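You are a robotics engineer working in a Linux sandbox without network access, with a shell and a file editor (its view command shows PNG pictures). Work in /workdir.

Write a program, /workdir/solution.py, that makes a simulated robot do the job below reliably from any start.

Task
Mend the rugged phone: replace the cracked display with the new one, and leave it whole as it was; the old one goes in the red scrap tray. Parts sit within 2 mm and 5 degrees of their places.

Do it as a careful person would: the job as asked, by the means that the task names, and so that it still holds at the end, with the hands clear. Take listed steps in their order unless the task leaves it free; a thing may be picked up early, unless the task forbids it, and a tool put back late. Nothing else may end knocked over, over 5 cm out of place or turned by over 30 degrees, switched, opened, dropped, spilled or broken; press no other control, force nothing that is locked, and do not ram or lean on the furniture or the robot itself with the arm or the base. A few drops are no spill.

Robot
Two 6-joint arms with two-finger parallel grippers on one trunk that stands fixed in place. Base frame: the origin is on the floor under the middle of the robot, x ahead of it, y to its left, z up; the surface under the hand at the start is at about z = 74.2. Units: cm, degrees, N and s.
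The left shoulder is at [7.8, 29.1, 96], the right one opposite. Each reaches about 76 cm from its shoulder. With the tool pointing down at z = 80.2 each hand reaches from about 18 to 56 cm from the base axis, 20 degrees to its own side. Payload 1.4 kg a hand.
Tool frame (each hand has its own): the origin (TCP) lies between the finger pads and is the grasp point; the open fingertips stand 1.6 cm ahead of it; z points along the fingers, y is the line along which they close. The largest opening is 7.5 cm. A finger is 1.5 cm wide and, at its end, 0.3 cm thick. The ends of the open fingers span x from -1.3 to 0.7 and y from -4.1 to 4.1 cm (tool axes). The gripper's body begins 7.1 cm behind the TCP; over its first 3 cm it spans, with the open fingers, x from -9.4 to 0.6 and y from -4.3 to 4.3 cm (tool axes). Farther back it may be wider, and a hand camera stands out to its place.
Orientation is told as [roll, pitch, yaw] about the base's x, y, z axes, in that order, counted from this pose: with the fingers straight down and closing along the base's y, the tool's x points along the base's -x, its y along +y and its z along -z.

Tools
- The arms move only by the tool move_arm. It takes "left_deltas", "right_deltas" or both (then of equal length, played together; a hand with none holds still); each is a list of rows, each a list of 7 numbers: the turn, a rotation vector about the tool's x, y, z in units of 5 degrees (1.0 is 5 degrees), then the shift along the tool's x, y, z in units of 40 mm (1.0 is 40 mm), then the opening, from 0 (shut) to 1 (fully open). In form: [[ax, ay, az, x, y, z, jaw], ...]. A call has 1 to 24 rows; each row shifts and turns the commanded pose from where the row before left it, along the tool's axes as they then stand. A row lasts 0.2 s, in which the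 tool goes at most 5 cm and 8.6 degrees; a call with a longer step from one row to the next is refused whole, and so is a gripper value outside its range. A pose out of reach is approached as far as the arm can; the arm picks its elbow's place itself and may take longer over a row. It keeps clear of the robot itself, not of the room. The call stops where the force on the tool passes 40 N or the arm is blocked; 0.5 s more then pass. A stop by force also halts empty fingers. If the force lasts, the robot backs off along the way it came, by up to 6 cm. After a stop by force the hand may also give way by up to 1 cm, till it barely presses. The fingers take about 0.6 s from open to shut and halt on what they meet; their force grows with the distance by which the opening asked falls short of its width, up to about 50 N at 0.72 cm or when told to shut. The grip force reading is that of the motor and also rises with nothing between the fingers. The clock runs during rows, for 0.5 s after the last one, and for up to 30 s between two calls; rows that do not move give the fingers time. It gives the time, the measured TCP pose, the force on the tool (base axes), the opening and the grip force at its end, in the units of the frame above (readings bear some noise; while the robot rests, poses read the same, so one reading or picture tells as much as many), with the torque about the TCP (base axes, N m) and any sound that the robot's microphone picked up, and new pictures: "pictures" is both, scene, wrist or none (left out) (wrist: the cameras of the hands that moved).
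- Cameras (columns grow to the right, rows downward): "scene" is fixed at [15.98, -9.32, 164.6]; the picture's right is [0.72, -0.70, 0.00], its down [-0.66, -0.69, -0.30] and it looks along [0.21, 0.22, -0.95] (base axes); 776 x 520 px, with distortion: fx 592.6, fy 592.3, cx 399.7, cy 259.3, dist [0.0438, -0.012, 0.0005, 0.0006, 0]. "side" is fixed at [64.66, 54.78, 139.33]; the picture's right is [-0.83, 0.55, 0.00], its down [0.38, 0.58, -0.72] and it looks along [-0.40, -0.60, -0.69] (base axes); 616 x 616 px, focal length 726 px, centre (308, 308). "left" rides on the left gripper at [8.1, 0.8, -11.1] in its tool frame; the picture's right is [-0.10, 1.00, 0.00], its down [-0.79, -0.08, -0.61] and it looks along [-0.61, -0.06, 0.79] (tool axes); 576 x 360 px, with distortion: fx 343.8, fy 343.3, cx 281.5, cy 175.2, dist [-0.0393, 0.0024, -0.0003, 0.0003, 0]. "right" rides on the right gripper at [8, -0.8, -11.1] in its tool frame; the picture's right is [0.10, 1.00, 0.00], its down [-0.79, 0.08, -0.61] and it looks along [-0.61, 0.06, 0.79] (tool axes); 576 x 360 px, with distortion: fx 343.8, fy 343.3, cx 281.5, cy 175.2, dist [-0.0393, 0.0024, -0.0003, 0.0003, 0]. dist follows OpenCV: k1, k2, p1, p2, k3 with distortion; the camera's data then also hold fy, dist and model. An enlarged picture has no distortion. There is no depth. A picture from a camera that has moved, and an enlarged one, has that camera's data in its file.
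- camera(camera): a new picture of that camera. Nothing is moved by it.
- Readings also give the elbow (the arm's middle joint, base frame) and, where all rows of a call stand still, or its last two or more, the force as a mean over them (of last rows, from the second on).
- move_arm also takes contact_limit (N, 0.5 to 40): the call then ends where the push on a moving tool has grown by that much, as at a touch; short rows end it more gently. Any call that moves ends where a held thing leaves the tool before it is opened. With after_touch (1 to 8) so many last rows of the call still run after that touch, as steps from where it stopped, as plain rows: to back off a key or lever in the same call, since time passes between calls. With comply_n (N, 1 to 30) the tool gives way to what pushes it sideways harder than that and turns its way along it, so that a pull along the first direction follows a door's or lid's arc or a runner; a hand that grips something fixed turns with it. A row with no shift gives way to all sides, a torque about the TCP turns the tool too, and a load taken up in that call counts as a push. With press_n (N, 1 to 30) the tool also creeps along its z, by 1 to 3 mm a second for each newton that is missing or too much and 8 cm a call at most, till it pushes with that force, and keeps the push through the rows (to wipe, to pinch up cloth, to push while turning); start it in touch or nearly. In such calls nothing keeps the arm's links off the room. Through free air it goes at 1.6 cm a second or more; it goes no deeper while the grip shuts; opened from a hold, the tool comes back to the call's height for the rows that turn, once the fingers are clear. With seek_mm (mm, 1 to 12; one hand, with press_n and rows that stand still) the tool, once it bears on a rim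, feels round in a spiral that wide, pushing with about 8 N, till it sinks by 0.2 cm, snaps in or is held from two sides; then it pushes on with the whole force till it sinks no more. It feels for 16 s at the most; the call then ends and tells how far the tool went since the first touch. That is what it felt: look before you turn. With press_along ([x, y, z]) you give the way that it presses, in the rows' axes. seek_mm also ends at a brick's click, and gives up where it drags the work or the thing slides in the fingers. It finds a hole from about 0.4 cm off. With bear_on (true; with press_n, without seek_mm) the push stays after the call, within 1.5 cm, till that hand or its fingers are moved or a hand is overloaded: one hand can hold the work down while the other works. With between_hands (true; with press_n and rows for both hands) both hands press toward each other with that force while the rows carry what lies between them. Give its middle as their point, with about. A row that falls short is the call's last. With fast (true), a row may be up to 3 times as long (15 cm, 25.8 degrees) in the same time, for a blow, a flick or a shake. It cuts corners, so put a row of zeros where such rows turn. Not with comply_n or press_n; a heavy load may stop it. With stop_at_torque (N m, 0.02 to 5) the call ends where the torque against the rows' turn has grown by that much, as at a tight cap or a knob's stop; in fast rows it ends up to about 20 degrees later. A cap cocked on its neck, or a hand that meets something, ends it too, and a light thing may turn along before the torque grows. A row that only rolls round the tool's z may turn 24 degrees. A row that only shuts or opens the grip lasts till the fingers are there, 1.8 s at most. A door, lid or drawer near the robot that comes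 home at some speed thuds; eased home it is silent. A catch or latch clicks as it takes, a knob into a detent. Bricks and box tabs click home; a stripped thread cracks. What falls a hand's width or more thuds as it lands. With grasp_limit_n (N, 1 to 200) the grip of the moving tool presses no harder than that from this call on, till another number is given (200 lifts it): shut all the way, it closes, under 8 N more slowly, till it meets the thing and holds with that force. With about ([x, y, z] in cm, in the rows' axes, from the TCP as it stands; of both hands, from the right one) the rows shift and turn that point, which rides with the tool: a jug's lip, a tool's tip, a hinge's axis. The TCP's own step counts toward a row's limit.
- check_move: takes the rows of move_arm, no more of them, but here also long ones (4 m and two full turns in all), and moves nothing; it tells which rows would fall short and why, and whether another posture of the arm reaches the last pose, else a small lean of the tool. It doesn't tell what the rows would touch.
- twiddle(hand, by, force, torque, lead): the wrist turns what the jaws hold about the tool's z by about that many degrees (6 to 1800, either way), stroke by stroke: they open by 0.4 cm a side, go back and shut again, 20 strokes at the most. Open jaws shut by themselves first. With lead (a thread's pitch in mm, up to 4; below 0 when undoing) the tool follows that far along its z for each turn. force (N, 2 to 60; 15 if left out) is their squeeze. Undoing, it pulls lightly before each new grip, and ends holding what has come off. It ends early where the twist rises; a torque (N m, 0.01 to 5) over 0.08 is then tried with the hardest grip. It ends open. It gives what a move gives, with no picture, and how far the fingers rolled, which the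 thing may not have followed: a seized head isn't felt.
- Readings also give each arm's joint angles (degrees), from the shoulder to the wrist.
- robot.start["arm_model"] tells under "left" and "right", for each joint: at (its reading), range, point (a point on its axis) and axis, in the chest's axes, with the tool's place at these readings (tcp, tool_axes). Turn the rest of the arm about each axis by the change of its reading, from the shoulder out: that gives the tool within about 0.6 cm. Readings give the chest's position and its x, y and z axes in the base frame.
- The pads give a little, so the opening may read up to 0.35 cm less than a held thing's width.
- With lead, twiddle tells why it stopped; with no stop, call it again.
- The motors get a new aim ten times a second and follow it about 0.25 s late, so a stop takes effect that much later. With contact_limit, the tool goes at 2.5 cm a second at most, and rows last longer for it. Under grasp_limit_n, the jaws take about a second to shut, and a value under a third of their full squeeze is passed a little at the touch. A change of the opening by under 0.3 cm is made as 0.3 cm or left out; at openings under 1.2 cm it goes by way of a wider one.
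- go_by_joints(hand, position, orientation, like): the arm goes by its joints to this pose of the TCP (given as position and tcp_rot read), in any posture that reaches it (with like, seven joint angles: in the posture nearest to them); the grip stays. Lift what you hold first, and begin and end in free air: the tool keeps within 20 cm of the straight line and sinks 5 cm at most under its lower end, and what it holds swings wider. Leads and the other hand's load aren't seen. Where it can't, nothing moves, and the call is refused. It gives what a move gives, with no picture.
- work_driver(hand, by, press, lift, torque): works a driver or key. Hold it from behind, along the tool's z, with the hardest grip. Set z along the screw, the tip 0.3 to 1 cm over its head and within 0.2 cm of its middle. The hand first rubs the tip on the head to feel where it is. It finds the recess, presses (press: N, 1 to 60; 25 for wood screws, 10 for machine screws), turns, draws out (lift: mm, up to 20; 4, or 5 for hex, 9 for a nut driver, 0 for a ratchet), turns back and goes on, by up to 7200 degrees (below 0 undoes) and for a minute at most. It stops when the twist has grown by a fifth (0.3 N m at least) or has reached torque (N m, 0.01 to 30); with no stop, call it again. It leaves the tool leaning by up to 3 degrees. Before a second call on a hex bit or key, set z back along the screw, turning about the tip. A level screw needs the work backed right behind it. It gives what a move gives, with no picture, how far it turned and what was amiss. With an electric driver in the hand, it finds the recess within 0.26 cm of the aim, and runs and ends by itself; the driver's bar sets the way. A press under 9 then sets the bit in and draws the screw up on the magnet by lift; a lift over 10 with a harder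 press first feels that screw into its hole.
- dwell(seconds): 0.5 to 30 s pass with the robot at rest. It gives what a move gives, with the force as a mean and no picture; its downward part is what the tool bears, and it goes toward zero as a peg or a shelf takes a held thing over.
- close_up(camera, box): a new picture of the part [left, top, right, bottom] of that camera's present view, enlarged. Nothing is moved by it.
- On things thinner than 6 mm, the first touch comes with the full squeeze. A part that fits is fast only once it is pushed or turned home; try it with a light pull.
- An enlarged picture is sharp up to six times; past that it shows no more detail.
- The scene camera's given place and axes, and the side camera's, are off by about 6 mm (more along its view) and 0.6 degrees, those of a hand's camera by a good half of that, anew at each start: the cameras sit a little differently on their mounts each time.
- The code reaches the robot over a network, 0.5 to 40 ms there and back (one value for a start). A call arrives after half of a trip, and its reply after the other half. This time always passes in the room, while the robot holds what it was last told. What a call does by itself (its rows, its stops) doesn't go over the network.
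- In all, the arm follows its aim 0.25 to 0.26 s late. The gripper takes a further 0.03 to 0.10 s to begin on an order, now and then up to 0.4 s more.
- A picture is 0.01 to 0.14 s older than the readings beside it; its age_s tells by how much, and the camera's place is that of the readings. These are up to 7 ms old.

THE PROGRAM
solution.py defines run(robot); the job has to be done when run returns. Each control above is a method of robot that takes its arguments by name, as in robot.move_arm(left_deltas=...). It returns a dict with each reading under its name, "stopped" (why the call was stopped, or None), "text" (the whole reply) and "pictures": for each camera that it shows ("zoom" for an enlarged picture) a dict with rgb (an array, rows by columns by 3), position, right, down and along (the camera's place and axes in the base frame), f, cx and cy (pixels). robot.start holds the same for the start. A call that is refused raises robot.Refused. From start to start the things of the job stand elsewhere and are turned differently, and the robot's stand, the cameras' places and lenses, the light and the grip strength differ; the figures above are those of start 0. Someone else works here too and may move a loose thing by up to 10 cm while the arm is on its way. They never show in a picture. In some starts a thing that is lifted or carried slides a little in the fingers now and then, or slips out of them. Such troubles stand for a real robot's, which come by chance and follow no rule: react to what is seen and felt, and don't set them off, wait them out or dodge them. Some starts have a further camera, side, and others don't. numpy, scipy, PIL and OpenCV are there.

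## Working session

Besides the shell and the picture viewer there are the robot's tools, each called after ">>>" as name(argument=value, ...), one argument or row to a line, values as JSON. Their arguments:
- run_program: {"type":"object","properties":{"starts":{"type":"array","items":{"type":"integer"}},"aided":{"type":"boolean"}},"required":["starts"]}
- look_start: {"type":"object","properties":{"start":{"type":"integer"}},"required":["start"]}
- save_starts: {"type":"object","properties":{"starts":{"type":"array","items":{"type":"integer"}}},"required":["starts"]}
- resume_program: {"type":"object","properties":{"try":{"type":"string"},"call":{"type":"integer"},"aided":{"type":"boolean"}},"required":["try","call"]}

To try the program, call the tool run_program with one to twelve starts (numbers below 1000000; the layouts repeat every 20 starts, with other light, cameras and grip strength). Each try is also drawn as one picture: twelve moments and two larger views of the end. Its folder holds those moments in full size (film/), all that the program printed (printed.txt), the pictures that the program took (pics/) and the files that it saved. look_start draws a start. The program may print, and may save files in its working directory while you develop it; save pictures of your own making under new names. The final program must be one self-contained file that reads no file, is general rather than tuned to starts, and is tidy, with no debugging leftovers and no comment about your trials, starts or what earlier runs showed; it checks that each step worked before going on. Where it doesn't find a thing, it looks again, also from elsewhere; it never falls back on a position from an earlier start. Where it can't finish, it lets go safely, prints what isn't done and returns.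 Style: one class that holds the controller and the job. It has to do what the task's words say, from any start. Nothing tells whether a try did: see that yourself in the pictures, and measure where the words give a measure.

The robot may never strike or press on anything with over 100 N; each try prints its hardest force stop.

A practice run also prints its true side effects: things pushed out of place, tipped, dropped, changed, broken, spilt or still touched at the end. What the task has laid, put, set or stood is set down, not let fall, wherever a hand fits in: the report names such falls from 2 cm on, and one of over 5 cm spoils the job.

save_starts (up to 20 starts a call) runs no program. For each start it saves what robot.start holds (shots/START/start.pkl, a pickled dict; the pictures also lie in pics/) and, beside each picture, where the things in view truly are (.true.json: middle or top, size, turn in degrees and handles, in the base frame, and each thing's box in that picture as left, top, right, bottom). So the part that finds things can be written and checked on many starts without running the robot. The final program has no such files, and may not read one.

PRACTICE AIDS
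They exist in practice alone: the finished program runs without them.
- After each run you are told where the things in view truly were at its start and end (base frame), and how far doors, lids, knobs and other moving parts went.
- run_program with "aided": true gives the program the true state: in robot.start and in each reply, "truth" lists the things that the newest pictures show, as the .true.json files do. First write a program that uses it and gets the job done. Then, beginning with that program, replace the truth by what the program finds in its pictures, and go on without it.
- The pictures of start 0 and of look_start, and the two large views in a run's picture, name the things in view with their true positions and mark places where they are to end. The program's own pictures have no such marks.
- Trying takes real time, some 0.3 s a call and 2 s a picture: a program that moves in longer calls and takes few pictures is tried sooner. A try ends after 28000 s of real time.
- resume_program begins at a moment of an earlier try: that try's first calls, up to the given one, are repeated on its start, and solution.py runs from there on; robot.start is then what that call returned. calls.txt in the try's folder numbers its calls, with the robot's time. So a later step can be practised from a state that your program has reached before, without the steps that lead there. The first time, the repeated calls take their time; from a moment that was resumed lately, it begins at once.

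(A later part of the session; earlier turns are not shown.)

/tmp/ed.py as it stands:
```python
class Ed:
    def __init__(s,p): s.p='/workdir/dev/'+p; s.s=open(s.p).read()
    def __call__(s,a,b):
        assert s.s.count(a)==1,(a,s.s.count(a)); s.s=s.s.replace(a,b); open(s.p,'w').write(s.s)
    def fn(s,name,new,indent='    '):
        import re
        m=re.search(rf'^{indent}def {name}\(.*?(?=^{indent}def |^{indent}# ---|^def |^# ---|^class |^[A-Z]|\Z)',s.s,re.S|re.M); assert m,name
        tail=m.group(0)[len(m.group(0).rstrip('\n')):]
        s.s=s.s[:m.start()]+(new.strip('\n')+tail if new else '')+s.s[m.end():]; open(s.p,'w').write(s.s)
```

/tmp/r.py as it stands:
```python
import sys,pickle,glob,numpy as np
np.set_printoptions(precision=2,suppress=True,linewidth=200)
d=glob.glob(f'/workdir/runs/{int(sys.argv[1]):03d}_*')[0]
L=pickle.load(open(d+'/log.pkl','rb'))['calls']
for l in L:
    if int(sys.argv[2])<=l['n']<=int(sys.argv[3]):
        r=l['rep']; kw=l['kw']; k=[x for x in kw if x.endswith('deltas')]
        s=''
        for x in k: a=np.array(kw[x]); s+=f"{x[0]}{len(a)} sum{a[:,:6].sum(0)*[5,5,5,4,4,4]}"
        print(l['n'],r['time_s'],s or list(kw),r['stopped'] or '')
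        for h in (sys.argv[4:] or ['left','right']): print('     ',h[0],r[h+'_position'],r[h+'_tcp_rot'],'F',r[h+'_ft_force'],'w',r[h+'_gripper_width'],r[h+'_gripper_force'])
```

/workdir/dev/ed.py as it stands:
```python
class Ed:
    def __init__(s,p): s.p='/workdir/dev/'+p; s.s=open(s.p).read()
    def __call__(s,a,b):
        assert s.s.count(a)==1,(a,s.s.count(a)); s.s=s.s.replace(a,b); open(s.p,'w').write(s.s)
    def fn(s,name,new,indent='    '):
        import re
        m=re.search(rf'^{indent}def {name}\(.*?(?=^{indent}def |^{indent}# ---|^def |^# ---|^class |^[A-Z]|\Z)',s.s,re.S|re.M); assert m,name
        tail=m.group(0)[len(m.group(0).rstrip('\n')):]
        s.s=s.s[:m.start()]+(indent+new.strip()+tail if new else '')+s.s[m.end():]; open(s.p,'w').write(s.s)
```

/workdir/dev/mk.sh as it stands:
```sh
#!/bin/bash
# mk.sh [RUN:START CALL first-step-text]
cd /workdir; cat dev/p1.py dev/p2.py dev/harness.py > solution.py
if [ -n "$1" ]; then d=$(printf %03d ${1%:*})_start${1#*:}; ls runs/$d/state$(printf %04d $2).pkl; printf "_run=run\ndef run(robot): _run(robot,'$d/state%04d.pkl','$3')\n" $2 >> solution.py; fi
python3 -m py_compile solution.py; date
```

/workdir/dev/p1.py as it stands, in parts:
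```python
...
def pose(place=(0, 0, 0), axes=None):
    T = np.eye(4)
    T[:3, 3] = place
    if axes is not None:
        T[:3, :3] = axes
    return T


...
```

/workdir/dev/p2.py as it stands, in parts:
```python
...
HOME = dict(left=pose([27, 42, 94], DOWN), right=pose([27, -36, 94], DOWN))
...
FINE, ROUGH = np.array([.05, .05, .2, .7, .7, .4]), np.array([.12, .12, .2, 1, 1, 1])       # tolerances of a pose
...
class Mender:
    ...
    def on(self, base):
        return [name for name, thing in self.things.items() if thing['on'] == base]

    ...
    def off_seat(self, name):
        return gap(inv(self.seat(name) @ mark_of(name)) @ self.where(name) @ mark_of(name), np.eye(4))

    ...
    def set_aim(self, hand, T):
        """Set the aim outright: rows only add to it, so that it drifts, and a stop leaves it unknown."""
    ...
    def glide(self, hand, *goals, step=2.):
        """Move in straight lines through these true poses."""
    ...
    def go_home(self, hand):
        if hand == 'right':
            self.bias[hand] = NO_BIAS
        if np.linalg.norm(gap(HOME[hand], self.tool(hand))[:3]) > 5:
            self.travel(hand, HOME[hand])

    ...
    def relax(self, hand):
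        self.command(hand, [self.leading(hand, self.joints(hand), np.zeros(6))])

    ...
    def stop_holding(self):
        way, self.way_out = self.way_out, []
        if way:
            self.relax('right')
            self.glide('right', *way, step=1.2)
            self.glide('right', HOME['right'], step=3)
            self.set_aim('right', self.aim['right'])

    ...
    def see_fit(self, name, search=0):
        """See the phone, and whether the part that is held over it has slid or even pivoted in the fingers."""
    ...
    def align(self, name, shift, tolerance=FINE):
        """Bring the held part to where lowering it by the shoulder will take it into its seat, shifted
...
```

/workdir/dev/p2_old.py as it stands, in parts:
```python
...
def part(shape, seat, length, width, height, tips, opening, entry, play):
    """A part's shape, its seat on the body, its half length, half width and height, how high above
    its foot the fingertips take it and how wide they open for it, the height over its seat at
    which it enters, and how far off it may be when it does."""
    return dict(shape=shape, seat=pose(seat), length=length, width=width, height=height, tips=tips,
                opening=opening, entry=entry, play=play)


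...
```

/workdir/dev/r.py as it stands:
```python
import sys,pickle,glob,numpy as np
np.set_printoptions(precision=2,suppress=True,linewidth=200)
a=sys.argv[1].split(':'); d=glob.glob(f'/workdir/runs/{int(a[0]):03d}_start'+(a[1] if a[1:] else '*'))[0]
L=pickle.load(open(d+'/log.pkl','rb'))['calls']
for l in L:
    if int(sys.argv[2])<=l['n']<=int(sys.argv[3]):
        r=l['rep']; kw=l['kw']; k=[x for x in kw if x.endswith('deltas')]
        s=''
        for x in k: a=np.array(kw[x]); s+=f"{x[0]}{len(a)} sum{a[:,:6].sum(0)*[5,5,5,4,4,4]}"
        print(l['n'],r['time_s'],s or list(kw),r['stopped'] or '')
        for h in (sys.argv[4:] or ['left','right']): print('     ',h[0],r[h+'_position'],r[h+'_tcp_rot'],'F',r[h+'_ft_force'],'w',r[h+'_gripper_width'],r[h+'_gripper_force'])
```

```bash
cd /workdir; python3 - <<'E'
import glob,re
for f in sorted(glob.glob('runs/05[789]_*/dev.txt')+glob.glob('runs/06*/dev.txt')):
    L=[l for l in open(f) if re.search(r'(align|sits) new display',l)]; out=[]; a=None
    for l in L:
        v=re.findall(r'\[([^\]]*)\]',l)
        if 'align' in l:
            a=None if '(0,' in l else [float(x) for x in v[2].split()]
        else:
            o=[float(x) for x in v[1].split()]
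            out.append((f"{a[0]:+.2f},{a[1]:+.2f}>" if a else 'chk ')+f"{o[0]:+.2f},{o[1]:+.2f},z{o[2]:.2f}"+('T' if 'True' in l else 'F')); a=None
    if out: print(f[5:17],' | '.join(out))
E
```

```text
057_start85/ +0.06,-0.01>+0.02,-0.03,z-0.02T | chk +0.01,-0.03,z-0.00T | chk -0.03,-0.02,z-0.00T
057_start86/ -0.02,-0.05>-0.07,-0.09,z0.13F | +0.01,-0.00>-0.03,+0.05,z0.04T | chk -0.02,+0.01,z-0.00T | chk -0.05,+0.01,z-0.00T
057_start87/ -0.02,+0.01>-0.02,+0.01,z0.06T | chk -0.01,+0.02,z-0.00T | +0.06,-0.03>+0.04,-0.01,z0.16F | +0.07,-0.03>+0.05,-0.03,z0.08F | +0.03,+0.03>+0.02,+0.02,z0.10F | +0.01,-0.01>-0.07,+0.02,z0.07F | +0.02,+0.02>+0.02,+0.01,z0.14F | +0.06,+0.07>+0.04,+0.12,z0.03F | +0.13,-0.05>+0.02,+0.01,z0.01T | -0.13,+0.03>-0.12,+0.02,z0.15F | -0.02,+0.02>-0.10,+0.02,z0.09F | +0.05,-0.02>-0.02,-0.01,z0.08T | chk +0.01,+0.00,z-0.00T | -0.02,-0.04>-0.02,-0.02,z0.01T | chk -0.01,-0.01,z-0.00T | +0.01,-0.06>+0.04,-0.04,z-0.01T | +0.01,-0.00>+0.00,-0.00,z0.06T | chk -0.01,+0.00,z-0.00T | -0.00,-0.04>-0.05,-0.03,z0.13F | -0.05,+0.03>-0.07,+0.04,z0.09F | +0.00,+0.03>-0.04,+0.07,z-0.01T | +0.02,+0.02>-0.13,+0.02,z0.24F | -0.01,-0.02>-0.05,-0.03,z0.16F | -0.01,+0.00>-0.06,+0.03,z-0.01F | +0.11,+0.04>+0.03,+0.07,z-0.02T | chk +0.03,+0.01,z-0.00T | +0.05,-0.03>+0.02,-0.01,z0.10F | +0.02,+0.00>-0.05,-0.02,z0.08T | chk +0.04,+0.01,z-0.00T | +0.08,+0.03>+0.01,+0.03,z0.02T | chk -0.01,+0.02,z-0.00T
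057_start88/ +0.06,-0.07>-0.01,-0.03,z-0.00T | chk -0.01,-0.03,z-0.00T | chk -0.04,-0.02,z-0.00T
058_start87/ +0.03,-0.08>+0.00,-0.04,z-0.00T | chk +0.03,-0.00,z-0.00T | chk -0.00,-0.00,z-0.00T
058_start89/ +0.08,+0.01>-0.03,+0.06,z0.12F | +0.05,-0.06>-0.00,-0.04,z0.06T | chk +0.00,-0.03,z-0.00T | chk -0.03,-0.02,z-0.00T
058_start94/ +0.02,-0.06>-0.01,-0.04,z0.12F | -0.06,+0.03>-0.06,-0.02,z0.06F | +0.03,-0.02>+0.00,-0.02,z0.10F | +0.02,+0.04>-0.00,+0.07,z-0.02T | chk +0.02,-0.01,z-0.00T | chk +0.01,+0.01,z-0.00T
059_start89/ +0.02,-0.03>+0.00,+0.00,z0.08F | +0.06,+0.01>+0.02,+0.02,z0.02T | chk +0.00,+0.02,z-0.00T | chk -0.03,+0.03,z-0.00T
059_start90/ -0.04,-0.00>-0.06,+0.01,z0.09F | -0.04,+0.03>-0.02,+0.04,z0.06T | chk -0.00,+0.02,z-0.00T | chk -0.02,+0.04,z-0.00T
059_start96/ +0.01,+0.01>-0.05,+0.01,z0.11F | +0.01,+0.01>-0.00,+0.03,z0.02T | chk -0.00,+0.02,z-0.00T | chk -0.03,+0.03,z-0.00T
059_start98/ -0.02,+0.00>-0.13,-0.01,z0.11F | +0.06,-0.02>-0.00,+0.02,z0.02T | chk -0.00,+0.02,z-0.00T | chk -0.02,+0.03,z-0.00T
060_start101 -0.07,+0.03>-0.05,+0.02,z0.11F | +0.01,-0.02>-0.02,+0.02,z0.01T | chk -0.01,+0.03,z-0.00T | chk -0.02,+0.04,z-0.00T
060_start112 +0.07,+0.00>+0.03,+0.01,z-0.00T | +0.05,-0.02>+0.01,+0.00,z-0.01T | chk -0.00,+0.00,z-0.00T | chk -0.01,+0.02,z-0.00T
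060_start113 +0.07,-0.01>+0.01,+0.01,z0.01T | chk +0.01,+0.02,z-0.00T | chk -0.03,+0.04,z-0.00T
060_start115 -0.00,-0.05>-0.04,-0.03,z0.08F | +0.10,-0.01>+0.07,+0.01,z0.04F | +0.06,-0.07>+0.04,-0.02,z-0.01T | chk +0.03,-0.01,z-0.00T | chk +0.00,-0.01,z-0.00T
060_start97/ +0.02,-0.01>-0.04,-0.00,z0.12F | -0.03,+0.02>-0.06,+0.01,z0.11F | -0.02,-0.04>-0.10,-0.01,z0.12F | +0.01,+0.04>-0.03,+0.05,z0.07F | +0.03,-0.04>-0.04,-0.01,z0.07F | +0.02,+0.07>-0.00,+0.07,z0.03F | +0.14,-0.04>+0.03,+0.01,z-0.01T | chk +0.03,+0.02,z-0.00T | chk +0.02,+0.02,z-0.00T
```

```bash
cd /workdir; cat > /tmp/fits.py <<'E'
import glob,re,sys
for f in sorted(sum([glob.glob(f'runs/{p}_*/dev.txt') for p in sys.argv[2:]],[])):
  for n in sys.argv[1].split(','):
    L=[l for l in open(f) if re.search(r'(align|sits|press) '+n,l)]; out=[]; a=None
    for l in L:
        v=re.findall(r'\[([^\]]*)\]',l)
        if 'align' in l:
            a=None if '(0,' in l else [float(x) for x in v[2].split()]
        elif a:
            o=[float(x) for x in v[1].split()]
            out.append((f"{a[0]:+.2f},{a[1]:+.2f}>" if a else 'chk ')+f"{o[0]:+.2f},{o[1]:+.2f},z{o[2]:.2f}"+('T' if 'True' in l else 'F')); a=None
    if out: print(f[5:17],n,' | '.join(out))
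E
python3 /tmp/fits.py far,near '05[789]' '06*'; python3 /tmp/fits.py orange,grey '05[789]' '06*'
```

```text
057_start85/ far -0.02,+0.00>-0.06,+0.03,z0.29T
057_start85/ near +0.07,+0.06>-0.02,+0.05,z0.02T
057_start86/ far +0.03,-0.03>-0.05,+0.01,z0.17T
057_start86/ near +0.03,+0.02>+0.01,+0.03,z0.29F | +0.06,+0.03>+0.02,+0.01,z0.29F | +0.12,-0.04>+0.10,-0.05,z0.29F | -0.05,+0.02>-0.02,+0.04,z0.01T
057_start88/ far +0.02,+0.01>-0.06,+0.04,z0.17T | +0.05,-0.00>-0.02,+0.02,z0.18T
057_start88/ near +0.08,+0.03>-0.02,+0.06,z0.01T
058_start87/ far +0.04,-0.03>+0.01,-0.05,z0.31F | +0.05,+0.01>-0.15,-0.01,z0.30F | +0.03,-0.01>-0.28,+0.06,z0.32F | -0.06,-0.02>-0.03,-0.02,z0.22F | -0.03,-0.07>-0.03,-0.07,z0.24F | +0.07,+0.12>+0.08,+0.14,z0.31F | +0.11,-0.02>+0.01,+0.04,z-0.02T
058_start87/ near +0.02,+0.01>+0.01,+0.04,z-0.05T | +0.02,-0.00>-0.03,+0.03,z0.02T
058_start89/ far +0.06,-0.05>-0.02,-0.00,z0.04T
058_start89/ near -0.02,-0.02>+0.03,-0.05,z0.08T
058_start94/ far +0.02,-0.10>-0.04,+0.10,z0.22F | +0.06,+0.02>+0.05,+0.06,z0.18T
058_start94/ near -0.02,-0.03>-0.03,-0.02,z0.23F | +0.01,+0.00>-0.02,+0.03,z0.20F | +0.03,-0.04>-0.02,-0.03,z0.20F | -0.07,+0.02>-0.02,-0.03,z0.21F | +0.05,-0.05>-0.01,-0.02,z0.20F | +0.04,-0.01>-0.02,+0.03,z0.21F | +0.12,+0.06>+0.02,+0.04,z0.20T
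059_start89/ far +0.02,+0.04>+0.01,+0.20,z0.31F | +0.03,-0.04>+0.22,-0.11,z0.34F | +0.12,+0.02>+0.04,+0.05,z0.08T
059_start89/ near +0.01,-0.00>+0.20,-0.11,z0.36F | -0.04,-0.05>+0.13,-0.16,z0.37F | +0.10,-0.02>+0.02,+0.01,z0.04T | +0.12,-0.06>-0.11,+0.03,z-0.02T | +0.01,-0.01>-0.16,+0.03,z0.08T | +0.07,+0.02>+0.01,+0.05,z0.02T
059_start90/ far -0.04,+0.01>-0.10,-0.11,z0.32F | +0.05,-0.02>-0.06,+0.04,z0.01T
059_start90/ near +0.04,-0.01>+0.00,+0.02,z0.06T
059_start96/ far +0.04,-0.01>-0.04,-0.01,z0.19T | +0.03,-0.01>+0.09,-0.00,z0.07T | -0.01,+0.03>-0.11,+0.10,z0.06T | -0.02,+0.04>+0.01,+0.04,z0.21T
059_start96/ near +0.04,-0.02>-0.03,+0.04,z0.01T
059_start98/ far -0.01,+0.03>-0.01,+0.01,z0.17T
059_start98/ near +0.07,-0.09>-0.01,+0.01,z0.04T
060_start101 far +0.03,-0.07>-0.03,-0.02,z0.00T
060_start101 near -0.04,-0.01>-0.05,+0.06,z0.64F | +0.03,-0.02>+0.11,-0.10,z0.64F | +0.02,-0.00>+0.12,-0.10,z0.63F | -0.08,+0.01>+0.00,-0.06,z0.63F | +0.01,-0.02>+0.21,-0.16,z0.62F | +0.04,+0.07>+0.14,-0.02,z0.63F | +0.15,+0.07>+0.26,-0.03,z0.64F | -0.13,-0.01>-0.03,-0.10,z0.62F | -0.01,-0.08>+0.01,-0.05,z-0.01T
060_start112 far +0.04,+0.04>-0.02,+0.05,z0.03T
060_start112 near +0.03,+0.01>-0.04,-0.03,z0.03T
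060_start113 far +0.08,-0.02>+0.05,-0.05,z0.05T | +0.07,-0.06>+0.04,-0.04,z0.15T
060_start113 near -0.03,-0.02>-0.07,-0.01,z0.26F | +0.05,-0.01>+0.03,-0.01,z0.00T
060_start115 far +0.01,-0.04>-0.04,+0.03,z0.00T
060_start115 near +0.02,-0.02>-0.02,+0.04,z0.03T
060_start97/ far -0.04,+0.00>+0.03,-0.00,z-0.01T
060_start97/ near +0.02,+0.00>+0.00,+0.04,z0.04T
057_start85/ orange +0.19,-0.04>+0.04,-0.02,z-0.16T
057_start85/ grey -0.12,+0.04>+0.12,+0.01,z-0.00T
057_start86/ orange +0.16,-0.02>+0.04,-0.02,z-0.21T
057_start86/ grey -0.18,+0.03>+0.07,-0.05,z0.06T
057_start88/ orange +0.16,-0.06>+0.16,-0.07,z-0.04T
057_start88/ grey -0.11,+0.02>+0.09,-0.00,z0.01T
058_start87/ orange +0.13,+0.01>-0.17,-0.07,z0.16T
058_start87/ grey -0.18,-0.02>+0.04,-0.08,z-0.02T
058_start89/ orange +0.16,+0.03>+0.16,+0.06,z-0.32T
058_start89/ grey -0.06,-0.06>-0.06,+0.03,z-0.20T
058_start94/ orange +0.16,+0.06>-0.01,-0.04,z0.08T
058_start94/ grey -0.13,-0.00>+0.06,-0.02,z-0.02F | -0.19,+0.03>+0.03,-0.01,z0.07F | -0.03,-0.02>+0.03,+0.08,z-0.01T
059_start89/ orange +0.22,+0.02>+0.23,+0.17,z-0.23T
059_start89/ grey -0.18,+0.04>+0.01,-0.02,z-0.12T
059_start90/ orange +0.22,-0.02>-0.06,+0.04,z0.03T
059_start90/ grey -0.12,-0.02>+0.18,+0.04,z0.05T
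059_start96/ orange +0.16,-0.04>+0.04,-0.09,z-0.04T
059_start96/ grey -0.11,-0.02>+0.09,-0.01,z0.04T
059_start98/ orange +0.22,+0.00>+0.06,-0.15,z-0.10T
059_start98/ grey -0.13,-0.03>+0.05,-0.02,z-0.04T
060_start101 orange +0.29,-0.00>+0.25,+0.05,z0.40F | +0.16,-0.05>-0.38,-0.05,z0.17T
060_start101 grey -0.16,-0.04>-0.08,-0.03,z-0.08T
060_start112 orange +0.17,-0.05>-0.07,-0.03,z-0.03T
060_start112 grey -0.18,+0.02>+0.04,-0.04,z-0.04T
060_start113 orange +0.14,-0.03>+0.18,-0.13,z-0.00T
060_start113 grey -0.07,+0.01>-0.04,-0.11,z-0.11T
060_start115 orange +0.19,-0.01>+0.07,+0.04,z-0.08T
060_start115 grey -0.14,+0.02>+0.08,+0.04,z0.03T
060_start97/ orange +0.25,-0.05>-0.07,-0.04,z-0.22T
060_start97/ grey -0.08,-0.05>+0.03,-0.06,z-0.04T
```

```bash
cd /workdir/dev; cat > e47.py <<'E'
from ed import Ed
e=Ed('p2.py')
e("perch=(.3, .33), aloft=1,","lead=.04, perch=(.43, .33), aloft=1,")
e("perch=(.4, .13), mark=-4.5,","lead=.08, perch=(.4, .13), mark=-4.5,")
e("# entry: how high above its seat it first meets the phone. play:","# entry, lead: how high above its seat it first meets the phone, and how far beyond it to aim. play:")
e("self.align(name, (0, aside), 2 * FINE)","self.align(name, (0, aside), FINE * [2, 1.5, 2, 2, 2, 2])")
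e("min(.07, .7 * part['play'][0]))","min(.07, .7 * part['play'][0])) + [part.get('lead', 0), 0]")
e("""        self.see_fit(name)
        room = self.finger_room""","""        self.see_fit(name)
        self.felt &= -.15 < self.off_seat(name)[2] < .48
        room = self.finger_room""")
e.fn('stop_holding','''def stop_holding(self):
        """Draw the right hand back; after a trouble by a way farther from the left arm."""
        if self.way_out:
            aside = pose([0, -min(self.attempt, 3), 0])
            self.relax('right')
            self.glide('right', *[aside @ T for T in self.way_out], step=1.2)
            self.way_out = []
            self.glide('right', HOME['right'], step=3)
            self.set_aim('right', self.aim['right'])''')
e("""        self.part = name
        if name in self.astray and""","""        self.part = name
        if not self.on('right'):
            self.go_home('right')
        if name in self.astray and""")
E
PYTHONPATH=. python3 e47.py; cd ..; grep -n "go_home" dev/p2.py; python3 dev/r.py 60:99 176 204 right | cut -c1-220
```

```text
300:    def go_home(self, hand):
575:                    self.go_home(each)
811:            self.go_home(hand)
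1007:            self.go_home(hand)
1013:            self.go_home('right')
1059:                return self.go_home('right')
1062:            self.go_home(other)
1144:            self.go_home(hand)
176 281.6 r8 sum[ 6.99  0.58 -0.67  0.89 -2.69  1.48] 
      r [42.12, 0.84, 78.36] [37.0, 8.4, 3.3] F [1.7, -1.0, 10.0] w 0.0 30.8
177 283.0 l4 sum[ 1.18 -1.26 -0.66 -1.47 -0.57 -1.77] 
      r [42.12, 0.84, 78.34] [37.0, 8.4, 3.3] F [1.0, -1.2, 11.1] w 0.0 31.5
178 284.1 l3 sum[-2.62  1.98  1.61  2.58  1.06  2.35] 
      r [42.12, 0.85, 78.34] [37.0, 8.4, 3.3] F [1.0, -1.4, 11.5] w 0.0 30.8
179 285.0 r2 sum[-8.   -1.31 -1.25 -0.99  4.43 -3.7 ] 
      r [42.2, 0.88, 78.82] [37.6, 8.3, 3.2] F [0.1, -1.5, 3.2] w 0.0 30.7
180 286.1 r11 sum[ -1.11  -2.56  -1.6   -1.07   3.24 -12.47] 
      r [42.29, 0.88, 80.98] [37.4, 7.9, 3.3] F [-0.8, 0.7, -2.2] w 0.0 31.7
181 286.9 ['hand', 'position', 'orientation', 'like'] 
      r [42.25, 0.86, 80.99] [37.3, 8.1, 3.3] F [0.0, -0.4, -2.9] w 0.0 31.6
182 287.6 ['hand', 'position', 'orientation', 'like'] 
      r [42.28, 0.84, 80.85] [37.4, 8.1, 3.2] F [0.4, 0.3, -0.3] w 0.0 30.9
183 288.4 l1 sum[ 0.27 -0.47 -0.36 -0.35 -0.11 -0.22] 
      r [42.28, 0.84, 80.84] [37.4, 8.2, 3.2] F [0.4, 0.1, 0.0] w 0.0 31.0
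184 289.1 r1 sum[-0.33 -0.35 -0.18 -0.15  0.16 -0.14] 
      r [42.33, 0.8, 80.85] [37.4, 8.1, 3.1] F [1.2, 0.6, -0.8] w 0.0 31.1
185 290.2 r5 sum[-0.85 -1.55 -1.28 -0.02  2.86 -3.24] 
      r [42.5, 0.88, 82.36] [37.5, 7.8, 3.1] F [-1.0, -0.1, -1.8] w 0.0 31.1
187 291.1 l2 sum[0. 0. 0. 0. 0. 0.] 
      r [42.5, 0.88, 82.38] [37.5, 7.8, 3.1] F [-0.5, -0.2, -1.2] w 0.0 30.7
189 292.1 r2 sum[0. 0. 0. 0. 0. 0.] 
      r [42.51, 0.89, 82.4] [37.5, 7.8, 3.1] F [-0.2, 0.6, -2.1] w 0.0 30.6
190 292.8 l1 sum[ 0.27 -0.45 -0.29 -0.3  -0.15 -0.22] 
      r [42.52, 0.86, 82.43] [37.5, 7.8, 3.1] F [0.0, 0.1, -2.0] w 0.0 30.8
191 293.5 r1 sum[-0.23 -0.31 -0.31 -0.1   0.28 -0.3 ] 
      r [42.47, 0.88, 82.53] [37.4, 7.9, 3.1] F [0.5, 1.4, -2.6] w 0.0 31.1
192 294.2 r3 sum[-1.47 -1.15 -0.72 -0.08  2.15 -2.  ] 
      r [42.46, 0.87, 82.6] [37.5, 7.9, 3.1] F [1.7, 0.1, -2.4] w 0.0 31.1
194 295.2 l2 sum[0. 0. 0. 0. 0. 0.] 
      r [42.48, 0.88, 82.62] [37.5, 7.9, 3.1] F [-0.6, 0.1, -2.2] w 0.0 31.3
196 296.1 r2 sum[0. 0. 0. 0. 0. 0.] 
      r [42.49, 0.89, 82.64] [37.5, 7.8, 3.1] F [1.0, 0.4, -2.5] w 0.0 30.7
197 296.8 l1 sum[ 0.32 -0.42 -0.27 -0.31 -0.16 -0.22] 
      r [42.49, 0.88, 82.67] [37.5, 7.8, 3.1] F [0.7, 0.0, -2.0] w 0.0 30.8
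198 297.6 r1 sum[-0.22 -0.35 -0.37 -0.09  0.3  -0.28] 
      r [42.63, 0.9, 83.02] [37.7, 7.4, 3.1] F [0.0, -0.1, -2.3] w 0.0 30.7
199 298.3 r2 sum[-1.69 -1.26 -1.39 -0.02  2.26 -1.61] 
      r [42.63, 0.95, 83.07] [37.7, 7.3, 3.2] F [1.0, 0.7, -2.8] w 0.0 31.4
201 299.2 l2 sum[0. 0. 0. 0. 0. 0.] 
      r [42.64, 0.97, 83.08] [37.7, 7.3, 3.2] F [0.6, 0.7, -2.0] w 0.0 30.6
203 300.1 r2 sum[0. 0. 0. 0. 0. 0.] 
      r [42.65, 0.97, 83.1] [37.7, 7.2, 3.2] F [1.0, 1.2, -2.7] w 0.0 30.6
204 300.9 l1 sum[ 0.31 -0.46 -0.29 -0.31 -0.16 -0.21] 
      r [42.66, 0.98, 83.11] [37.7, 7.2, 3.2] F [0.4, 0.3, -3.0] w 0.0 30.8
```

```bash
cd /workdir; dev/mk.sh
```

```text
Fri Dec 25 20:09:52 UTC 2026
```

>>> run_program(
  starts=[119,102,107,110,111,118,103,106,104,105],
  aided=true,
)

```text
start 119: the program ran to its end; ended at 1135 s after 1062 calls; force stops 0; side effects: none; picture: runs/061_start119/film.png
truly, at the start (base frame, cm): rugged phone body middle [43.0, -0.5, 76.3], turned -90.0 degrees; new display middle [44.5, 12.3, 75.5], turned -101.0 degrees; phone bezel middle [43.0, -0.5, 77.0], turned -90.0 degrees; orange bumper middle [49.7, -0.5, 77.1], turned -90.0 degrees; grey bumper middle [36.4, -0.5, 77.1], turned -90.0 degrees; cracked display middle [43.0, -0.5, 76.8], turned -90.0 degrees; scrap top [43.0, -23.0, 74.6], turned -90.0 degrees; screen rest middle [44.5, 12.3, 74.7], turned -104.0 degrees; red scrap tray middle [43.0, -23.0, 75.4], turned -90.0 degrees; leaflet middle [64.8, -8.1, 87.5], turned -94.0 degrees; purple cloth middle [41.9, -48.2, 75.5], its own corners [[45.0, -41.5, 74.2], [38.8, -46.9, 74.1], [36.2, -58.6, 74.1], [52.6, -47.1, 74.1]], 25% lying open
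truly, at the end (base frame, cm): rugged phone body middle [43.0, -0.5, 76.3], turned -90.0 degrees; new display middle [43.0, -0.7, 77.1], turned -91.0 degrees; display bracket middle [26.6, -2.1, 74.4], turned 4.0 degrees; phone bezel middle [43.3, -0.9, 77.2], turned -91.0 degrees; orange bumper middle [46.9, 23.4, 74.9], turned -93.0 degrees; grey bumper middle [34.3, -10.7, 74.9], turned -90.0 degrees; cracked display middle [43.3, -23.1, 74.8], turned -90.0 degrees; scrap top [43.0, -23.0, 74.6], turned -90.0 degrees; purple cloth middle [41.9, -48.2, 75.5], its own corners [[45.0, -41.5, 74.2], [38.8, -46.9, 74.1], [36.2, -58.6, 74.1], [52.6, -47.1, 74.1]], 25% lying open; red scrap tray middle [43.0, -23.0, 75.4], turned -90.0 degrees; screen rest middle [44.5, 12.3, 74.7], turned -104.0 degrees
0 ok ; 6 ok ; 10 right ok ; 16 left ok ; 23 ok ; 27 grey bumper ok ; 77 orange bumper ok ; 128 bezel ok ; 182 near bracket ok ; 210 far bracket ok ; 233 cracked display ok ; Trouble: the new display does not sit in its seat.
272 new display ok 1; 375 far bracket ok ; 452 near bracket ok ; 492 bezel ok ; Trouble: stopped in row 2 (left hand): the arm was blocked; the commanded pose is now the measured one.
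Trouble: the phone does not look as expected to the left hand.
Trouble: the phone does not look as expected to the left hand.
Trouble: the orange bumper does not go into its seat.
Trouble: the orange bumper was not where it had been.
Trouble: the orange bumper was not where it had been.
Trouble: the orange bumper was not where it had been.
Trouble: the orange bumper was not where it had been.
Trouble: the orange bumper was not where it had been.
534 orange bumper FAILED 8; 1057 ok ; Not done: fit the orange bumper, fit the grey bumper.
calls 1062 t 1135.4

start 102: the program ran to its end; ended at 732 s after 638 calls; force stops 0; side effects: none; picture: runs/061_start102/film.png
truly, at the start (base frame, cm): rugged phone body middle [43.0, -0.5, 76.3], turned -90.0 degrees; new display middle [41.8, 19.1, 75.5], turned -70.0 degrees; phone bezel middle [43.0, -0.5, 77.0], turned -90.0 degrees; orange bumper middle [49.7, -0.5, 77.1], turned -90.0 degrees; grey bumper middle [36.4, -0.5, 77.1], turned -90.0 degrees; cracked display middle [43.0, -0.5, 76.8], turned -90.0 degrees; scrap top [43.0, -23.0, 74.6], turned -90.0 degrees; screen rest middle [41.8, 19.1, 74.7], turned -73.0 degrees; red scrap tray middle [43.0, -23.0, 75.4], turned -90.0 degrees; purple cloth middle [41.9, -48.2, 75.5], its own corners [[45.0, -41.5, 74.2], [38.8, -46.9, 74.1], [36.2, -58.6, 74.1], [52.6, -47.1, 74.1]], 25% lying open
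truly, at the end (base frame, cm): rugged phone body middle [43.0, -0.5, 76.3], turned -90.0 degrees; new display middle [43.0, -0.5, 76.8], turned -90.0 degrees; display bracket middle [49.0, -0.4, 76.9], turned -90.0 degrees; display bracket middle [37.0, -0.5, 76.9], turned -88.0 degrees; phone bezel middle [43.0, -0.5, 77.0], turned -89.0 degrees; orange bumper middle [49.7, -0.5, 77.1], turned -89.0 degrees; grey bumper middle [36.4, -0.5, 77.1], turned -90.0 degrees; cracked display middle [43.6, -23.1, 74.8], turned -90.0 degrees; scrap top [43.0, -23.0, 74.6], turned -90.0 degrees; purple cloth middle [41.9, -48.2, 75.5], its own corners [[45.0, -41.5, 74.2], [38.8, -46.9, 74.1], [36.2, -58.6, 74.1], [52.6, -47.1, 74.1]], 25% lying open; red scrap tray middle [43.0, -23.0, 75.4], turned -90.0 degrees; screen rest middle [41.8, 19.1, 74.7], turned -73.0 degrees
0 ok ; 6 ok ; 10 right ok ; 16 left ok ; 23 ok ; 27 grey bumper ok ; 79 orange bumper ok ; Trouble: the phone does not look as expected to the right hand.
136 bezel ok 1; 202 near bracket ok ; 234 far bracket ok ; 264 cracked display ok ; Trouble: the new display does not sit in its seat.
297 new display ok 1; 388 far bracket ok ; 438 near bracket ok ; 505 bezel ok ; 553 orange bumper ok ; 594 grey bumper ok ; 633 ok ; The phone is mended.
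calls 638 t 731.7

start 107: the program ran to its end; ended at 695 s after 581 calls; force stops 0; side effects: none; picture: runs/061_start107/film.png
truly, at the start (base frame, cm): rugged phone body middle [48.0, 4.5, 76.3], turned -90.0 degrees; new display middle [45.5, 20.0, 75.5], turned -59.0 degrees; phone bezel middle [48.0, 4.5, 77.0], turned -90.0 degrees; orange bumper middle [54.6, 4.5, 77.1], turned -90.0 degrees; grey bumper middle [41.4, 4.5, 77.1], turned -90.0 degrees; cracked display middle [48.0, 4.5, 76.8], turned -90.0 degrees; scrap top [48.0, -18.0, 74.6], turned -90.0 degrees; red scrap tray middle [48.0, -18.0, 75.4], turned -90.0 degrees; purple cloth middle [46.8, -43.2, 75.5], its own corners [[50.0, -36.5, 74.2], [43.7, -41.9, 74.1], [41.2, -53.6, 74.1], [57.6, -42.1, 74.1]], 25% lying open; leaflet middle [72.8, 1.8, 87.5], turned -104.0 degrees
truly, at the end (base frame, cm): rugged phone body middle [48.0, 4.5, 76.3], turned -90.0 degrees; new display middle [48.0, 4.5, 76.8], turned -90.0 degrees; phone bezel middle [48.0, 4.5, 77.0], turned -90.0 degrees; orange bumper middle [54.6, 4.5, 77.1], turned -89.0 degrees; grey bumper middle [41.3, 4.5, 77.1], turned -90.0 degrees; cracked display middle [48.2, -18.1, 74.8], turned -90.0 degrees; scrap top [48.0, -18.0, 74.6], turned -90.0 degrees; purple cloth middle [46.8, -43.2, 75.5], its own corners [[50.0, -36.5, 74.2], [43.7, -41.9, 74.1], [41.2, -53.6, 74.1], [57.6, -42.1, 74.1]], 25% lying open; red scrap tray middle [48.0, -18.0, 75.4], turned -90.0 degrees; screen rest middle [45.5, 20.0, 74.7], turned -62.0 degrees
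0 ok ; 6 ok ; 10 right ok ; 16 left ok ; 23 ok ; 27 grey bumper ok ; 79 orange bumper ok ; 128 bezel ok ; 181 near bracket ok ; 212 far bracket ok ; 243 cracked display ok ; 276 new display ok ; 318 far bracket ok ; 370 near bracket ok ; 413 bezel ok ; Trouble: the orange bumper was not where it had been.
459 orange bumper ok 1; 541 grey bumper ok ; 576 ok ; The phone is mended.
calls 581 t 694.8

start 110: the program ran to its end; ended at 714 s after 597 calls; force stops 0; side effects: none; picture: runs/061_start110/film.png
truly, at the start (base frame, cm): rugged phone body middle [43.0, 4.5, 76.3], turned -90.0 degrees; new display middle [46.6, 19.2, 75.5], turned -111.0 degrees; phone bezel middle [43.0, 4.5, 77.0], turned -90.0 degrees; orange bumper middle [49.6, 4.5, 77.1], turned -90.0 degrees; grey bumper middle [36.4, 4.5, 77.1], turned -90.0 degrees; cracked display middle [43.0, 4.5, 76.8], turned -90.0 degrees; scrap top [43.0, -18.0, 74.6], turned -90.0 degrees; red scrap tray middle [43.0, -18.0, 75.4], turned -90.0 degrees; screen rest middle [46.6, 19.2, 74.7], turned -114.0 degrees; purple cloth middle [41.8, -43.2, 75.5], its own corners [[45.0, -36.5, 74.2], [38.7, -41.9, 74.1], [36.2, -53.6, 74.1], [52.6, -42.1, 74.1]], 25% lying open; leaflet middle [71.8, -4.6, 87.5], turned -73.0 degrees
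truly, at the end (base frame, cm): rugged phone body middle [43.0, 4.5, 76.3], turned -90.0 degrees; new display middle [43.0, 4.4, 76.8], turned -90.0 degrees; display bracket middle [49.0, 4.5, 76.9], turned -89.0 degrees; phone bezel middle [43.0, 4.5, 77.0], turned -90.0 degrees; orange bumper middle [49.7, 4.5, 77.1], turned -89.0 degrees; grey bumper middle [36.4, 4.5, 77.1], turned -90.0 degrees; cracked display middle [43.0, -17.9, 74.8], turned -90.0 degrees; scrap top [43.0, -18.0, 74.6], turned -90.0 degrees; purple cloth middle [41.8, -43.2, 75.5], its own corners [[45.0, -36.5, 74.2], [38.7, -41.9, 74.1], [36.2, -53.6, 74.1], [52.6, -42.1, 74.1]], 25% lying open; red scrap tray middle [43.0, -18.0, 75.4], turned -90.0 degrees; screen rest middle [46.6, 19.2, 74.7], turned -114.0 degrees
0 ok ; 6 ok ; 10 right ok ; 16 left ok ; 23 ok ; 27 grey bumper ok ; 86 orange bumper ok ; Trouble: a pose was out of reach of the right arm.
136 bezel ok 1; 196 near bracket ok ; 220 far bracket ok ; 247 cracked display ok ; Trouble: the new display does not sit in its seat.
283 new display ok 1; Trouble: the far bracket was not where it had been.
330 far bracket ok 1; 416 near bracket ok ; 453 bezel ok ; 517 orange bumper ok ; 557 grey bumper ok ; 592 ok ; The phone is mended.
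calls 597 t 714.2

start 111: the program ran to its end; ended at 666 s after 559 calls; force stops 0; side effects: none; picture: runs/061_start111/film.png
truly, at the start (base frame, cm): rugged phone body middle [43.0, 9.5, 76.3], turned -90.0 degrees; new display middle [51.0, 28.5, 75.5], turned -51.0 degrees; phone bezel middle [43.0, 9.5, 77.0], turned -90.0 degrees; orange bumper middle [49.6, 9.5, 77.1], turned -90.0 degrees; grey bumper middle [36.3, 9.5, 77.1], turned -90.0 degrees; cracked display middle [43.0, 9.5, 76.8], turned -90.0 degrees; scrap top [43.0, -13.0, 74.6], turned -90.0 degrees; red scrap tray middle [43.0, -13.0, 75.4], turned -90.0 degrees; leaflet middle [66.0, -3.3, 87.5], turned -97.0 degrees; screen rest middle [51.0, 28.5, 74.7], turned -54.0 degrees; purple cloth middle [41.8, -38.2, 75.5], its own corners [[45.0, -31.5, 74.2], [38.8, -36.9, 74.1], [36.2, -48.6, 74.1], [52.6, -37.1, 74.1]], 25% lying open
truly, at the end (base frame, cm): rugged phone body middle [43.0, 9.5, 76.3], turned -90.0 degrees; new display middle [43.0, 9.6, 76.8], turned -90.0 degrees; display bracket middle [49.0, 9.6, 76.9], turned -90.0 degrees; display bracket middle [37.0, 9.5, 76.9], turned -90.0 degrees; phone bezel middle [43.0, 9.5, 77.0], turned -90.0 degrees; orange bumper middle [49.7, 9.5, 77.1], turned -90.0 degrees; grey bumper middle [36.4, 9.5, 77.1], turned -90.0 degrees; cracked display middle [42.9, -13.2, 74.8], turned -90.0 degrees; scrap top [43.0, -13.0, 74.6], turned -90.0 degrees; purple cloth middle [41.8, -38.2, 75.5], its own corners [[45.0, -31.5, 74.2], [38.8, -36.9, 74.1], [36.2, -48.6, 74.1], [52.6, -37.1, 74.1]], 25% lying open; screen rest middle [51.0, 28.5, 74.7], turned -54.0 degrees; red scrap tray middle [43.0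, -13.0, 75.4], turned -90.0 degrees
0 ok ; 6 ok ; 10 right ok ; 16 left ok ; 23 ok ; 27 grey bumper ok ; 80 orange bumper ok ; Trouble: a pose was out of reach of the right arm.
127 bezel ok 1; 185 near bracket ok ; 209 far bracket ok ; 236 cracked display ok ; 276 new display ok ; 327 far bracket ok ; 381 near bracket ok ; 428 bezel ok ; 475 orange bumper ok ; 514 grey bumper ok ; 554 ok ; The phone is mended.
calls 559 t 665.7

start 118: the program ran to its end; ended at 639 s after 569 calls; force stops 0; side effects: none; picture: runs/061_start118/film.png
truly, at the start (base frame, cm): rugged phone body middle [38.0, 4.5, 76.3], turned -90.0 degrees; new display middle [27.8, 15.9, 75.5], turned -53.0 degrees; phone bezel middle [38.0, 4.5, 77.0], turned -90.0 degrees; orange bumper middle [44.6, 4.5, 77.1], turned -90.0 degrees; grey bumper middle [31.4, 4.5, 77.1], turned -90.0 degrees; cracked display middle [38.0, 4.5, 76.8], turned -90.0 degrees; scrap top [38.0, -18.0, 74.6], turned -90.0 degrees; screen rest middle [27.8, 15.9, 74.7], turned -56.0 degrees; red scrap tray middle [38.0, -18.0, 75.4], turned -90.0 degrees; leaflet middle [59.9, 3.2, 87.5], turned -88.0 degrees; purple cloth middle [36.8, -43.2, 75.5], its own corners [[40.0, -36.5, 74.2], [33.7, -41.9, 74.1], [31.2, -53.6, 74.1], [47.6, -42.1, 74.1]], 25% lying open
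truly, at the end (base frame, cm): rugged phone body middle [38.0, 4.5, 76.3], turned -90.0 degrees; new display middle [37.9, 4.5, 76.8], turned -90.0 degrees; display bracket middle [43.9, 4.5, 76.9], turned -90.0 degrees; phone bezel middle [38.0, 4.5, 77.0], turned -90.0 degrees; orange bumper middle [44.6, 4.5, 77.1], turned -89.0 degrees; grey bumper middle [31.3, 4.5, 77.1], turned -90.0 degrees; cracked display middle [38.0, -18.0, 74.8], turned -90.0 degrees; scrap top [38.0, -18.0, 74.6], turned -90.0 degrees; purple cloth middle [36.8, -43.2, 75.5], its own corners [[40.0, -36.5, 74.2], [33.7, -41.9, 74.1], [31.2, -53.6, 74.1], [47.6, -42.1, 74.1]], 25% lying open; red scrap tray middle [38.0, -18.0, 75.4], turned -90.0 degrees; screen rest middle [27.8, 15.9, 74.7], turned -56.0 degrees
0 ok ; 6 ok ; 10 right ok ; 16 left ok ; 25 ok ; 29 grey bumper ok ; 78 orange bumper ok ; 126 bezel ok ; 187 near bracket ok ; 212 far bracket ok ; 250 cracked display ok ; 284 new display ok ; 321 far bracket ok ; 400 near bracket ok ; 436 bezel ok ; 486 orange bumper ok ; 526 grey bumper ok ; 564 ok ; The phone is mended.
calls 569 t 638.9

start 103: the program ran to its end; ended at 681 s after 573 calls; force stops 0; side effects: none; picture: runs/061_start103/film.png
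truly, at the start (base frame, cm): rugged phone body middle [38.0, 9.5, 76.3], turned -90.0 degrees; new display middle [29.5, 27.3, 75.5], turned -50.0 degrees; phone bezel middle [38.0, 9.5, 77.0], turned -90.0 degrees; orange bumper middle [44.6, 9.5, 77.1], turned -90.0 degrees; grey bumper middle [31.4, 9.5, 77.1], turned -90.0 degrees; cracked display middle [38.0, 9.5, 76.8], turned -90.0 degrees; scrap top [38.0, -13.0, 74.6], turned -90.0 degrees; screen rest middle [29.5, 27.3, 74.7], turned -53.0 degrees; red scrap tray middle [38.0, -13.0, 75.4], turned -90.0 degrees; leaflet middle [60.0, 18.1, 87.5], turned -88.0 degrees; purple cloth middle [36.8, -38.2, 75.5], its own corners [[40.0, -31.5, 74.2], [33.7, -36.9, 74.1], [31.2, -48.6, 74.1], [47.6, -37.1, 74.1]], 25% lying open
truly, at the end (base frame, cm): rugged phone body middle [38.0, 9.5, 76.3], turned -90.0 degrees; new display middle [38.0, 9.5, 76.8], turned -90.0 degrees; display bracket middle [44.0, 9.5, 76.9], turned -90.0 degrees; phone bezel middle [38.0, 9.5, 77.0], turned -90.0 degrees; orange bumper middle [44.7, 9.5, 77.1], turned -90.0 degrees; grey bumper middle [31.4, 9.5, 77.1], turned -91.0 degrees; cracked display middle [38.5, -13.3, 74.8], turned -90.0 degrees; scrap top [38.0, -13.0, 74.6], turned -90.0 degrees; purple cloth middle [36.8, -38.2, 75.5], its own corners [[40.0, -31.5, 74.2], [33.7, -36.9, 74.1], [31.2, -48.6, 74.1], [47.6, -37.1, 74.1]], 25% lying open; screen rest middle [29.5, 27.3, 74.7], turned -54.0 degrees; red scrap tray middle [38.0, -13.0, 75.4], turned -90.0 degrees; leaflet middle [60.3, 18.1, 87.5], turned -89.0 degrees
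0 ok ; 6 ok ; 10 right ok ; 16 left ok ; 23 ok ; 31 grey bumper ok ; 85 orange bumper ok ; 136 bezel ok ; 196 near bracket ok ; 222 far bracket ok ; 247 cracked display ok ; 296 new display ok ; 342 far bracket ok ; 401 near bracket ok ; 456 bezel ok ; 498 orange bumper ok ; 532 grey bumper ok ; 568 ok ; The phone is mended.
calls 573 t 681.1

start 106: the program ran to its end; ended at 695 s after 583 calls; force stops 0; side effects: none; picture: runs/061_start106/film.png
truly, at the start (base frame, cm): rugged phone body middle [38.0, 9.5, 76.3], turned -90.0 degrees; new display middle [26.9, 19.9, 75.5], turned -70.0 degrees; phone bezel middle [38.0, 9.5, 77.0], turned -90.0 degrees; orange bumper middle [44.6, 9.5, 77.1], turned -90.0 degrees; grey bumper middle [31.3, 9.5, 77.1], turned -90.0 degrees; cracked display middle [38.0, 9.5, 76.8], turned -90.0 degrees; scrap top [38.0, -13.0, 74.6], turned -90.0 degrees; red scrap tray middle [38.0, -13.0, 75.4], turned -90.0 degrees; screen rest middle [26.9, 19.9, 74.7], turned -73.0 degrees; leaflet middle [63.8, 4.9, 87.5], turned -89.0 degrees; purple cloth middle [36.8, -38.2, 75.5], its own corners [[40.0, -31.5, 74.2], [33.8, -36.9, 74.1], [31.2, -48.6, 74.1], [47.6, -37.1, 74.1]], 25% lying open
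truly, at the end (base frame, cm): rugged phone body middle [38.0, 9.5, 76.3], turned -90.0 degrees; new display middle [38.0, 9.5, 76.8], turned -90.0 degrees; display bracket middle [44.0, 9.5, 76.9], turned -90.0 degrees; phone bezel middle [38.0, 9.5, 77.0], turned -90.0 degrees; orange bumper middle [44.7, 9.5, 77.1], turned -90.0 degrees; grey bumper middle [31.4, 9.5, 77.1], turned -90.0 degrees; cracked display middle [37.6, -13.2, 74.8], turned -90.0 degrees; scrap top [38.0, -13.0, 74.6], turned -90.0 degrees; purple cloth middle [36.8, -38.2, 75.5], its own corners [[40.0, -31.5, 74.2], [33.8, -36.9, 74.1], [31.2, -48.6, 74.1], [47.6, -37.1, 74.1]], 25% lying open; screen rest middle [26.9, 19.8, 74.7], turned -73.0 degrees; red scrap tray middle [38.0, -13.0, 75.4], turned -90.0 degrees
0 ok ; 6 ok ; 10 right ok ; 16 left ok ; 23 ok ; 31 grey bumper ok ; 84 orange bumper ok ; 134 bezel ok ; 188 near bracket ok ; 215 far bracket ok ; Trouble: stopped in row 3 (right hand): the held thing left the tool; the commanded pose is now the measured one.
241 cracked display ok 1; 315 new display ok ; 354 far bracket ok ; 405 near bracket ok ; 452 bezel ok ; 499 orange bumper ok ; 537 grey bumper ok ; 578 ok ; The phone is mended.
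calls 583 t 695.3

start 104: the program ran to its end; ended at 884 s after 720 calls; force stops 0; side effects: none; picture: runs/061_start104/film.png
truly, at the start (base frame, cm): rugged phone body middle [38.0, 9.5, 76.3], turned -90.0 degrees; new display middle [48.0, 22.3, 75.5], turned -112.0 degrees; phone bezel middle [38.0, 9.5, 77.0], turned -90.0 degrees; orange bumper middle [44.6, 9.5, 77.1], turned -90.0 degrees; grey bumper middle [31.3, 9.5, 77.1], turned -90.0 degrees; cracked display middle [38.0, 9.5, 76.8], turned -90.0 degrees; scrap top [38.0, -13.0, 74.6], turned -90.0 degrees; screen rest middle [48.0, 22.3, 74.7], turned -115.0 degrees; red scrap tray middle [38.0, -13.0, 75.4], turned -90.0 degrees; leaflet middle [67.4, 7.6, 87.5], turned -87.0 degrees; purple cloth middle [36.8, -38.2, 75.5], its own corners [[40.0, -31.5, 74.2], [33.8, -36.9, 74.1], [31.2, -48.6, 74.1], [47.6, -37.1, 74.1]], 25% lying open
truly, at the end (base frame, cm): rugged phone body middle [38.0, 9.5, 76.3], turned -90.0 degrees; new display middle [38.0, 9.5, 76.8], turned -90.0 degrees; display bracket middle [44.0, 9.6, 76.9], turned -90.0 degrees; phone bezel middle [38.0, 9.5, 77.0], turned -90.0 degrees; orange bumper middle [44.7, 9.5, 77.1], turned -90.0 degrees; grey bumper middle [31.4, 9.5, 77.1], turned -90.0 degrees; cracked display middle [37.9, -13.1, 74.8], turned -90.0 degrees; scrap top [38.0, -13.0, 74.6], turned -90.0 degrees; purple cloth middle [36.8, -38.2, 75.5], its own corners [[40.0, -31.5, 74.2], [33.8, -36.9, 74.1], [31.2, -48.6, 74.1], [47.6, -37.1, 74.1]], 25% lying open; red scrap tray middle [38.0, -13.0, 75.4], turned -90.0 degrees; screen rest middle [48.0, 22.3, 74.7], turned -115.0 degrees
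0 ok ; 6 ok ; 10 right ok ; 16 left ok ; 23 ok ; 31 grey bumper ok ; 81 orange bumper ok ; Trouble: a pose was out of reach of the left arm.
134 bezel ok 1; 226 near bracket ok ; 253 far bracket ok ; 278 cracked display ok ; 314 new display ok ; 349 far bracket ok ; 385 near bracket ok ; Trouble: the bezel did not snap in.
Trouble: the bezel was not where it had been.
Trouble: stopped in row 5 (left hand): the held thing left the tool; the commanded pose is now the measured one.
432 bezel ok 3; 637 orange bumper ok ; 678 grey bumper ok ; 715 ok ; The phone is mended.
calls 720 t 884.0

start 105: the program ran to its end; ended at 717 s after 573 calls; force stops 0; side effects: none; picture: runs/061_start105/film.png
truly, at the start (base frame, cm): rugged phone body middle [38.0, 9.5, 76.3], turned -90.0 degrees; new display middle [41.6, 26.4, 75.5], turned -97.0 degrees; phone bezel middle [38.0, 9.5, 77.0], turned -90.0 degrees; orange bumper middle [44.6, 9.5, 77.1], turned -90.0 degrees; grey bumper middle [31.3, 9.5, 77.1], turned -90.0 degrees; cracked display middle [38.0, 9.5, 76.8], turned -90.0 degrees; scrap top [38.0, -13.0, 74.6], turned -90.0 degrees; screen rest middle [41.6, 26.4, 74.7], turned -100.0 degrees; red scrap tray middle [38.0, -13.0, 75.4], turned -90.0 degrees; leaflet middle [61.2, 7.4, 87.5], turned -85.0 degrees; purple cloth middle [36.8, -38.2, 75.5], its own corners [[40.0, -31.5, 74.2], [33.8, -36.9, 74.1], [31.2, -48.6, 74.1], [47.6, -37.1, 74.1]], 25% lying open
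truly, at the end (base frame, cm): rugged phone body middle [38.0, 9.5, 76.3], turned -90.0 degrees; new display middle [37.9, 9.6, 76.8], turned -90.0 degrees; display bracket middle [44.0, 9.6, 76.9], turned -91.0 degrees; phone bezel middle [38.0, 9.5, 77.0], turned -90.0 degrees; orange bumper middle [44.6, 9.5, 77.1], turned -90.0 degrees; grey bumper middle [31.3, 9.5, 77.1], turned -90.0 degrees; cracked display middle [37.6, -13.2, 74.8], turned -90.0 degrees; scrap top [38.0, -13.0, 74.6], turned -90.0 degrees; purple cloth middle [36.8, -38.2, 75.5], its own corners [[40.0, -31.5, 74.2], [33.8, -36.9, 74.1], [31.2, -48.6, 74.1], [47.6, -37.1, 74.1]], 25% lying open; screen rest middle [41.6, 26.4, 74.7], turned -100.0 degrees; red scrap tray middle [38.0, -13.0, 75.4], turned -90.0 degrees
0 ok ; 6 ok ; 10 right ok ; 16 left ok ; 23 ok ; 27 grey bumper ok ; 84 orange bumper ok ; 132 bezel ok ; Trouble: stopped in row 3 (left hand): the held thing left the tool; the commanded pose is now the measured one.
189 near bracket ok 1; 242 far bracket ok ; 269 cracked display ok ; Trouble: the new display does not sit in its seat.
313 new display ok 1; 360 far bracket ok ; 405 near bracket ok ; 442 bezel ok ; 490 orange bumper ok ; 529 grey bumper ok ; 568 ok ; The phone is mended.
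calls 573 t 717.4
```

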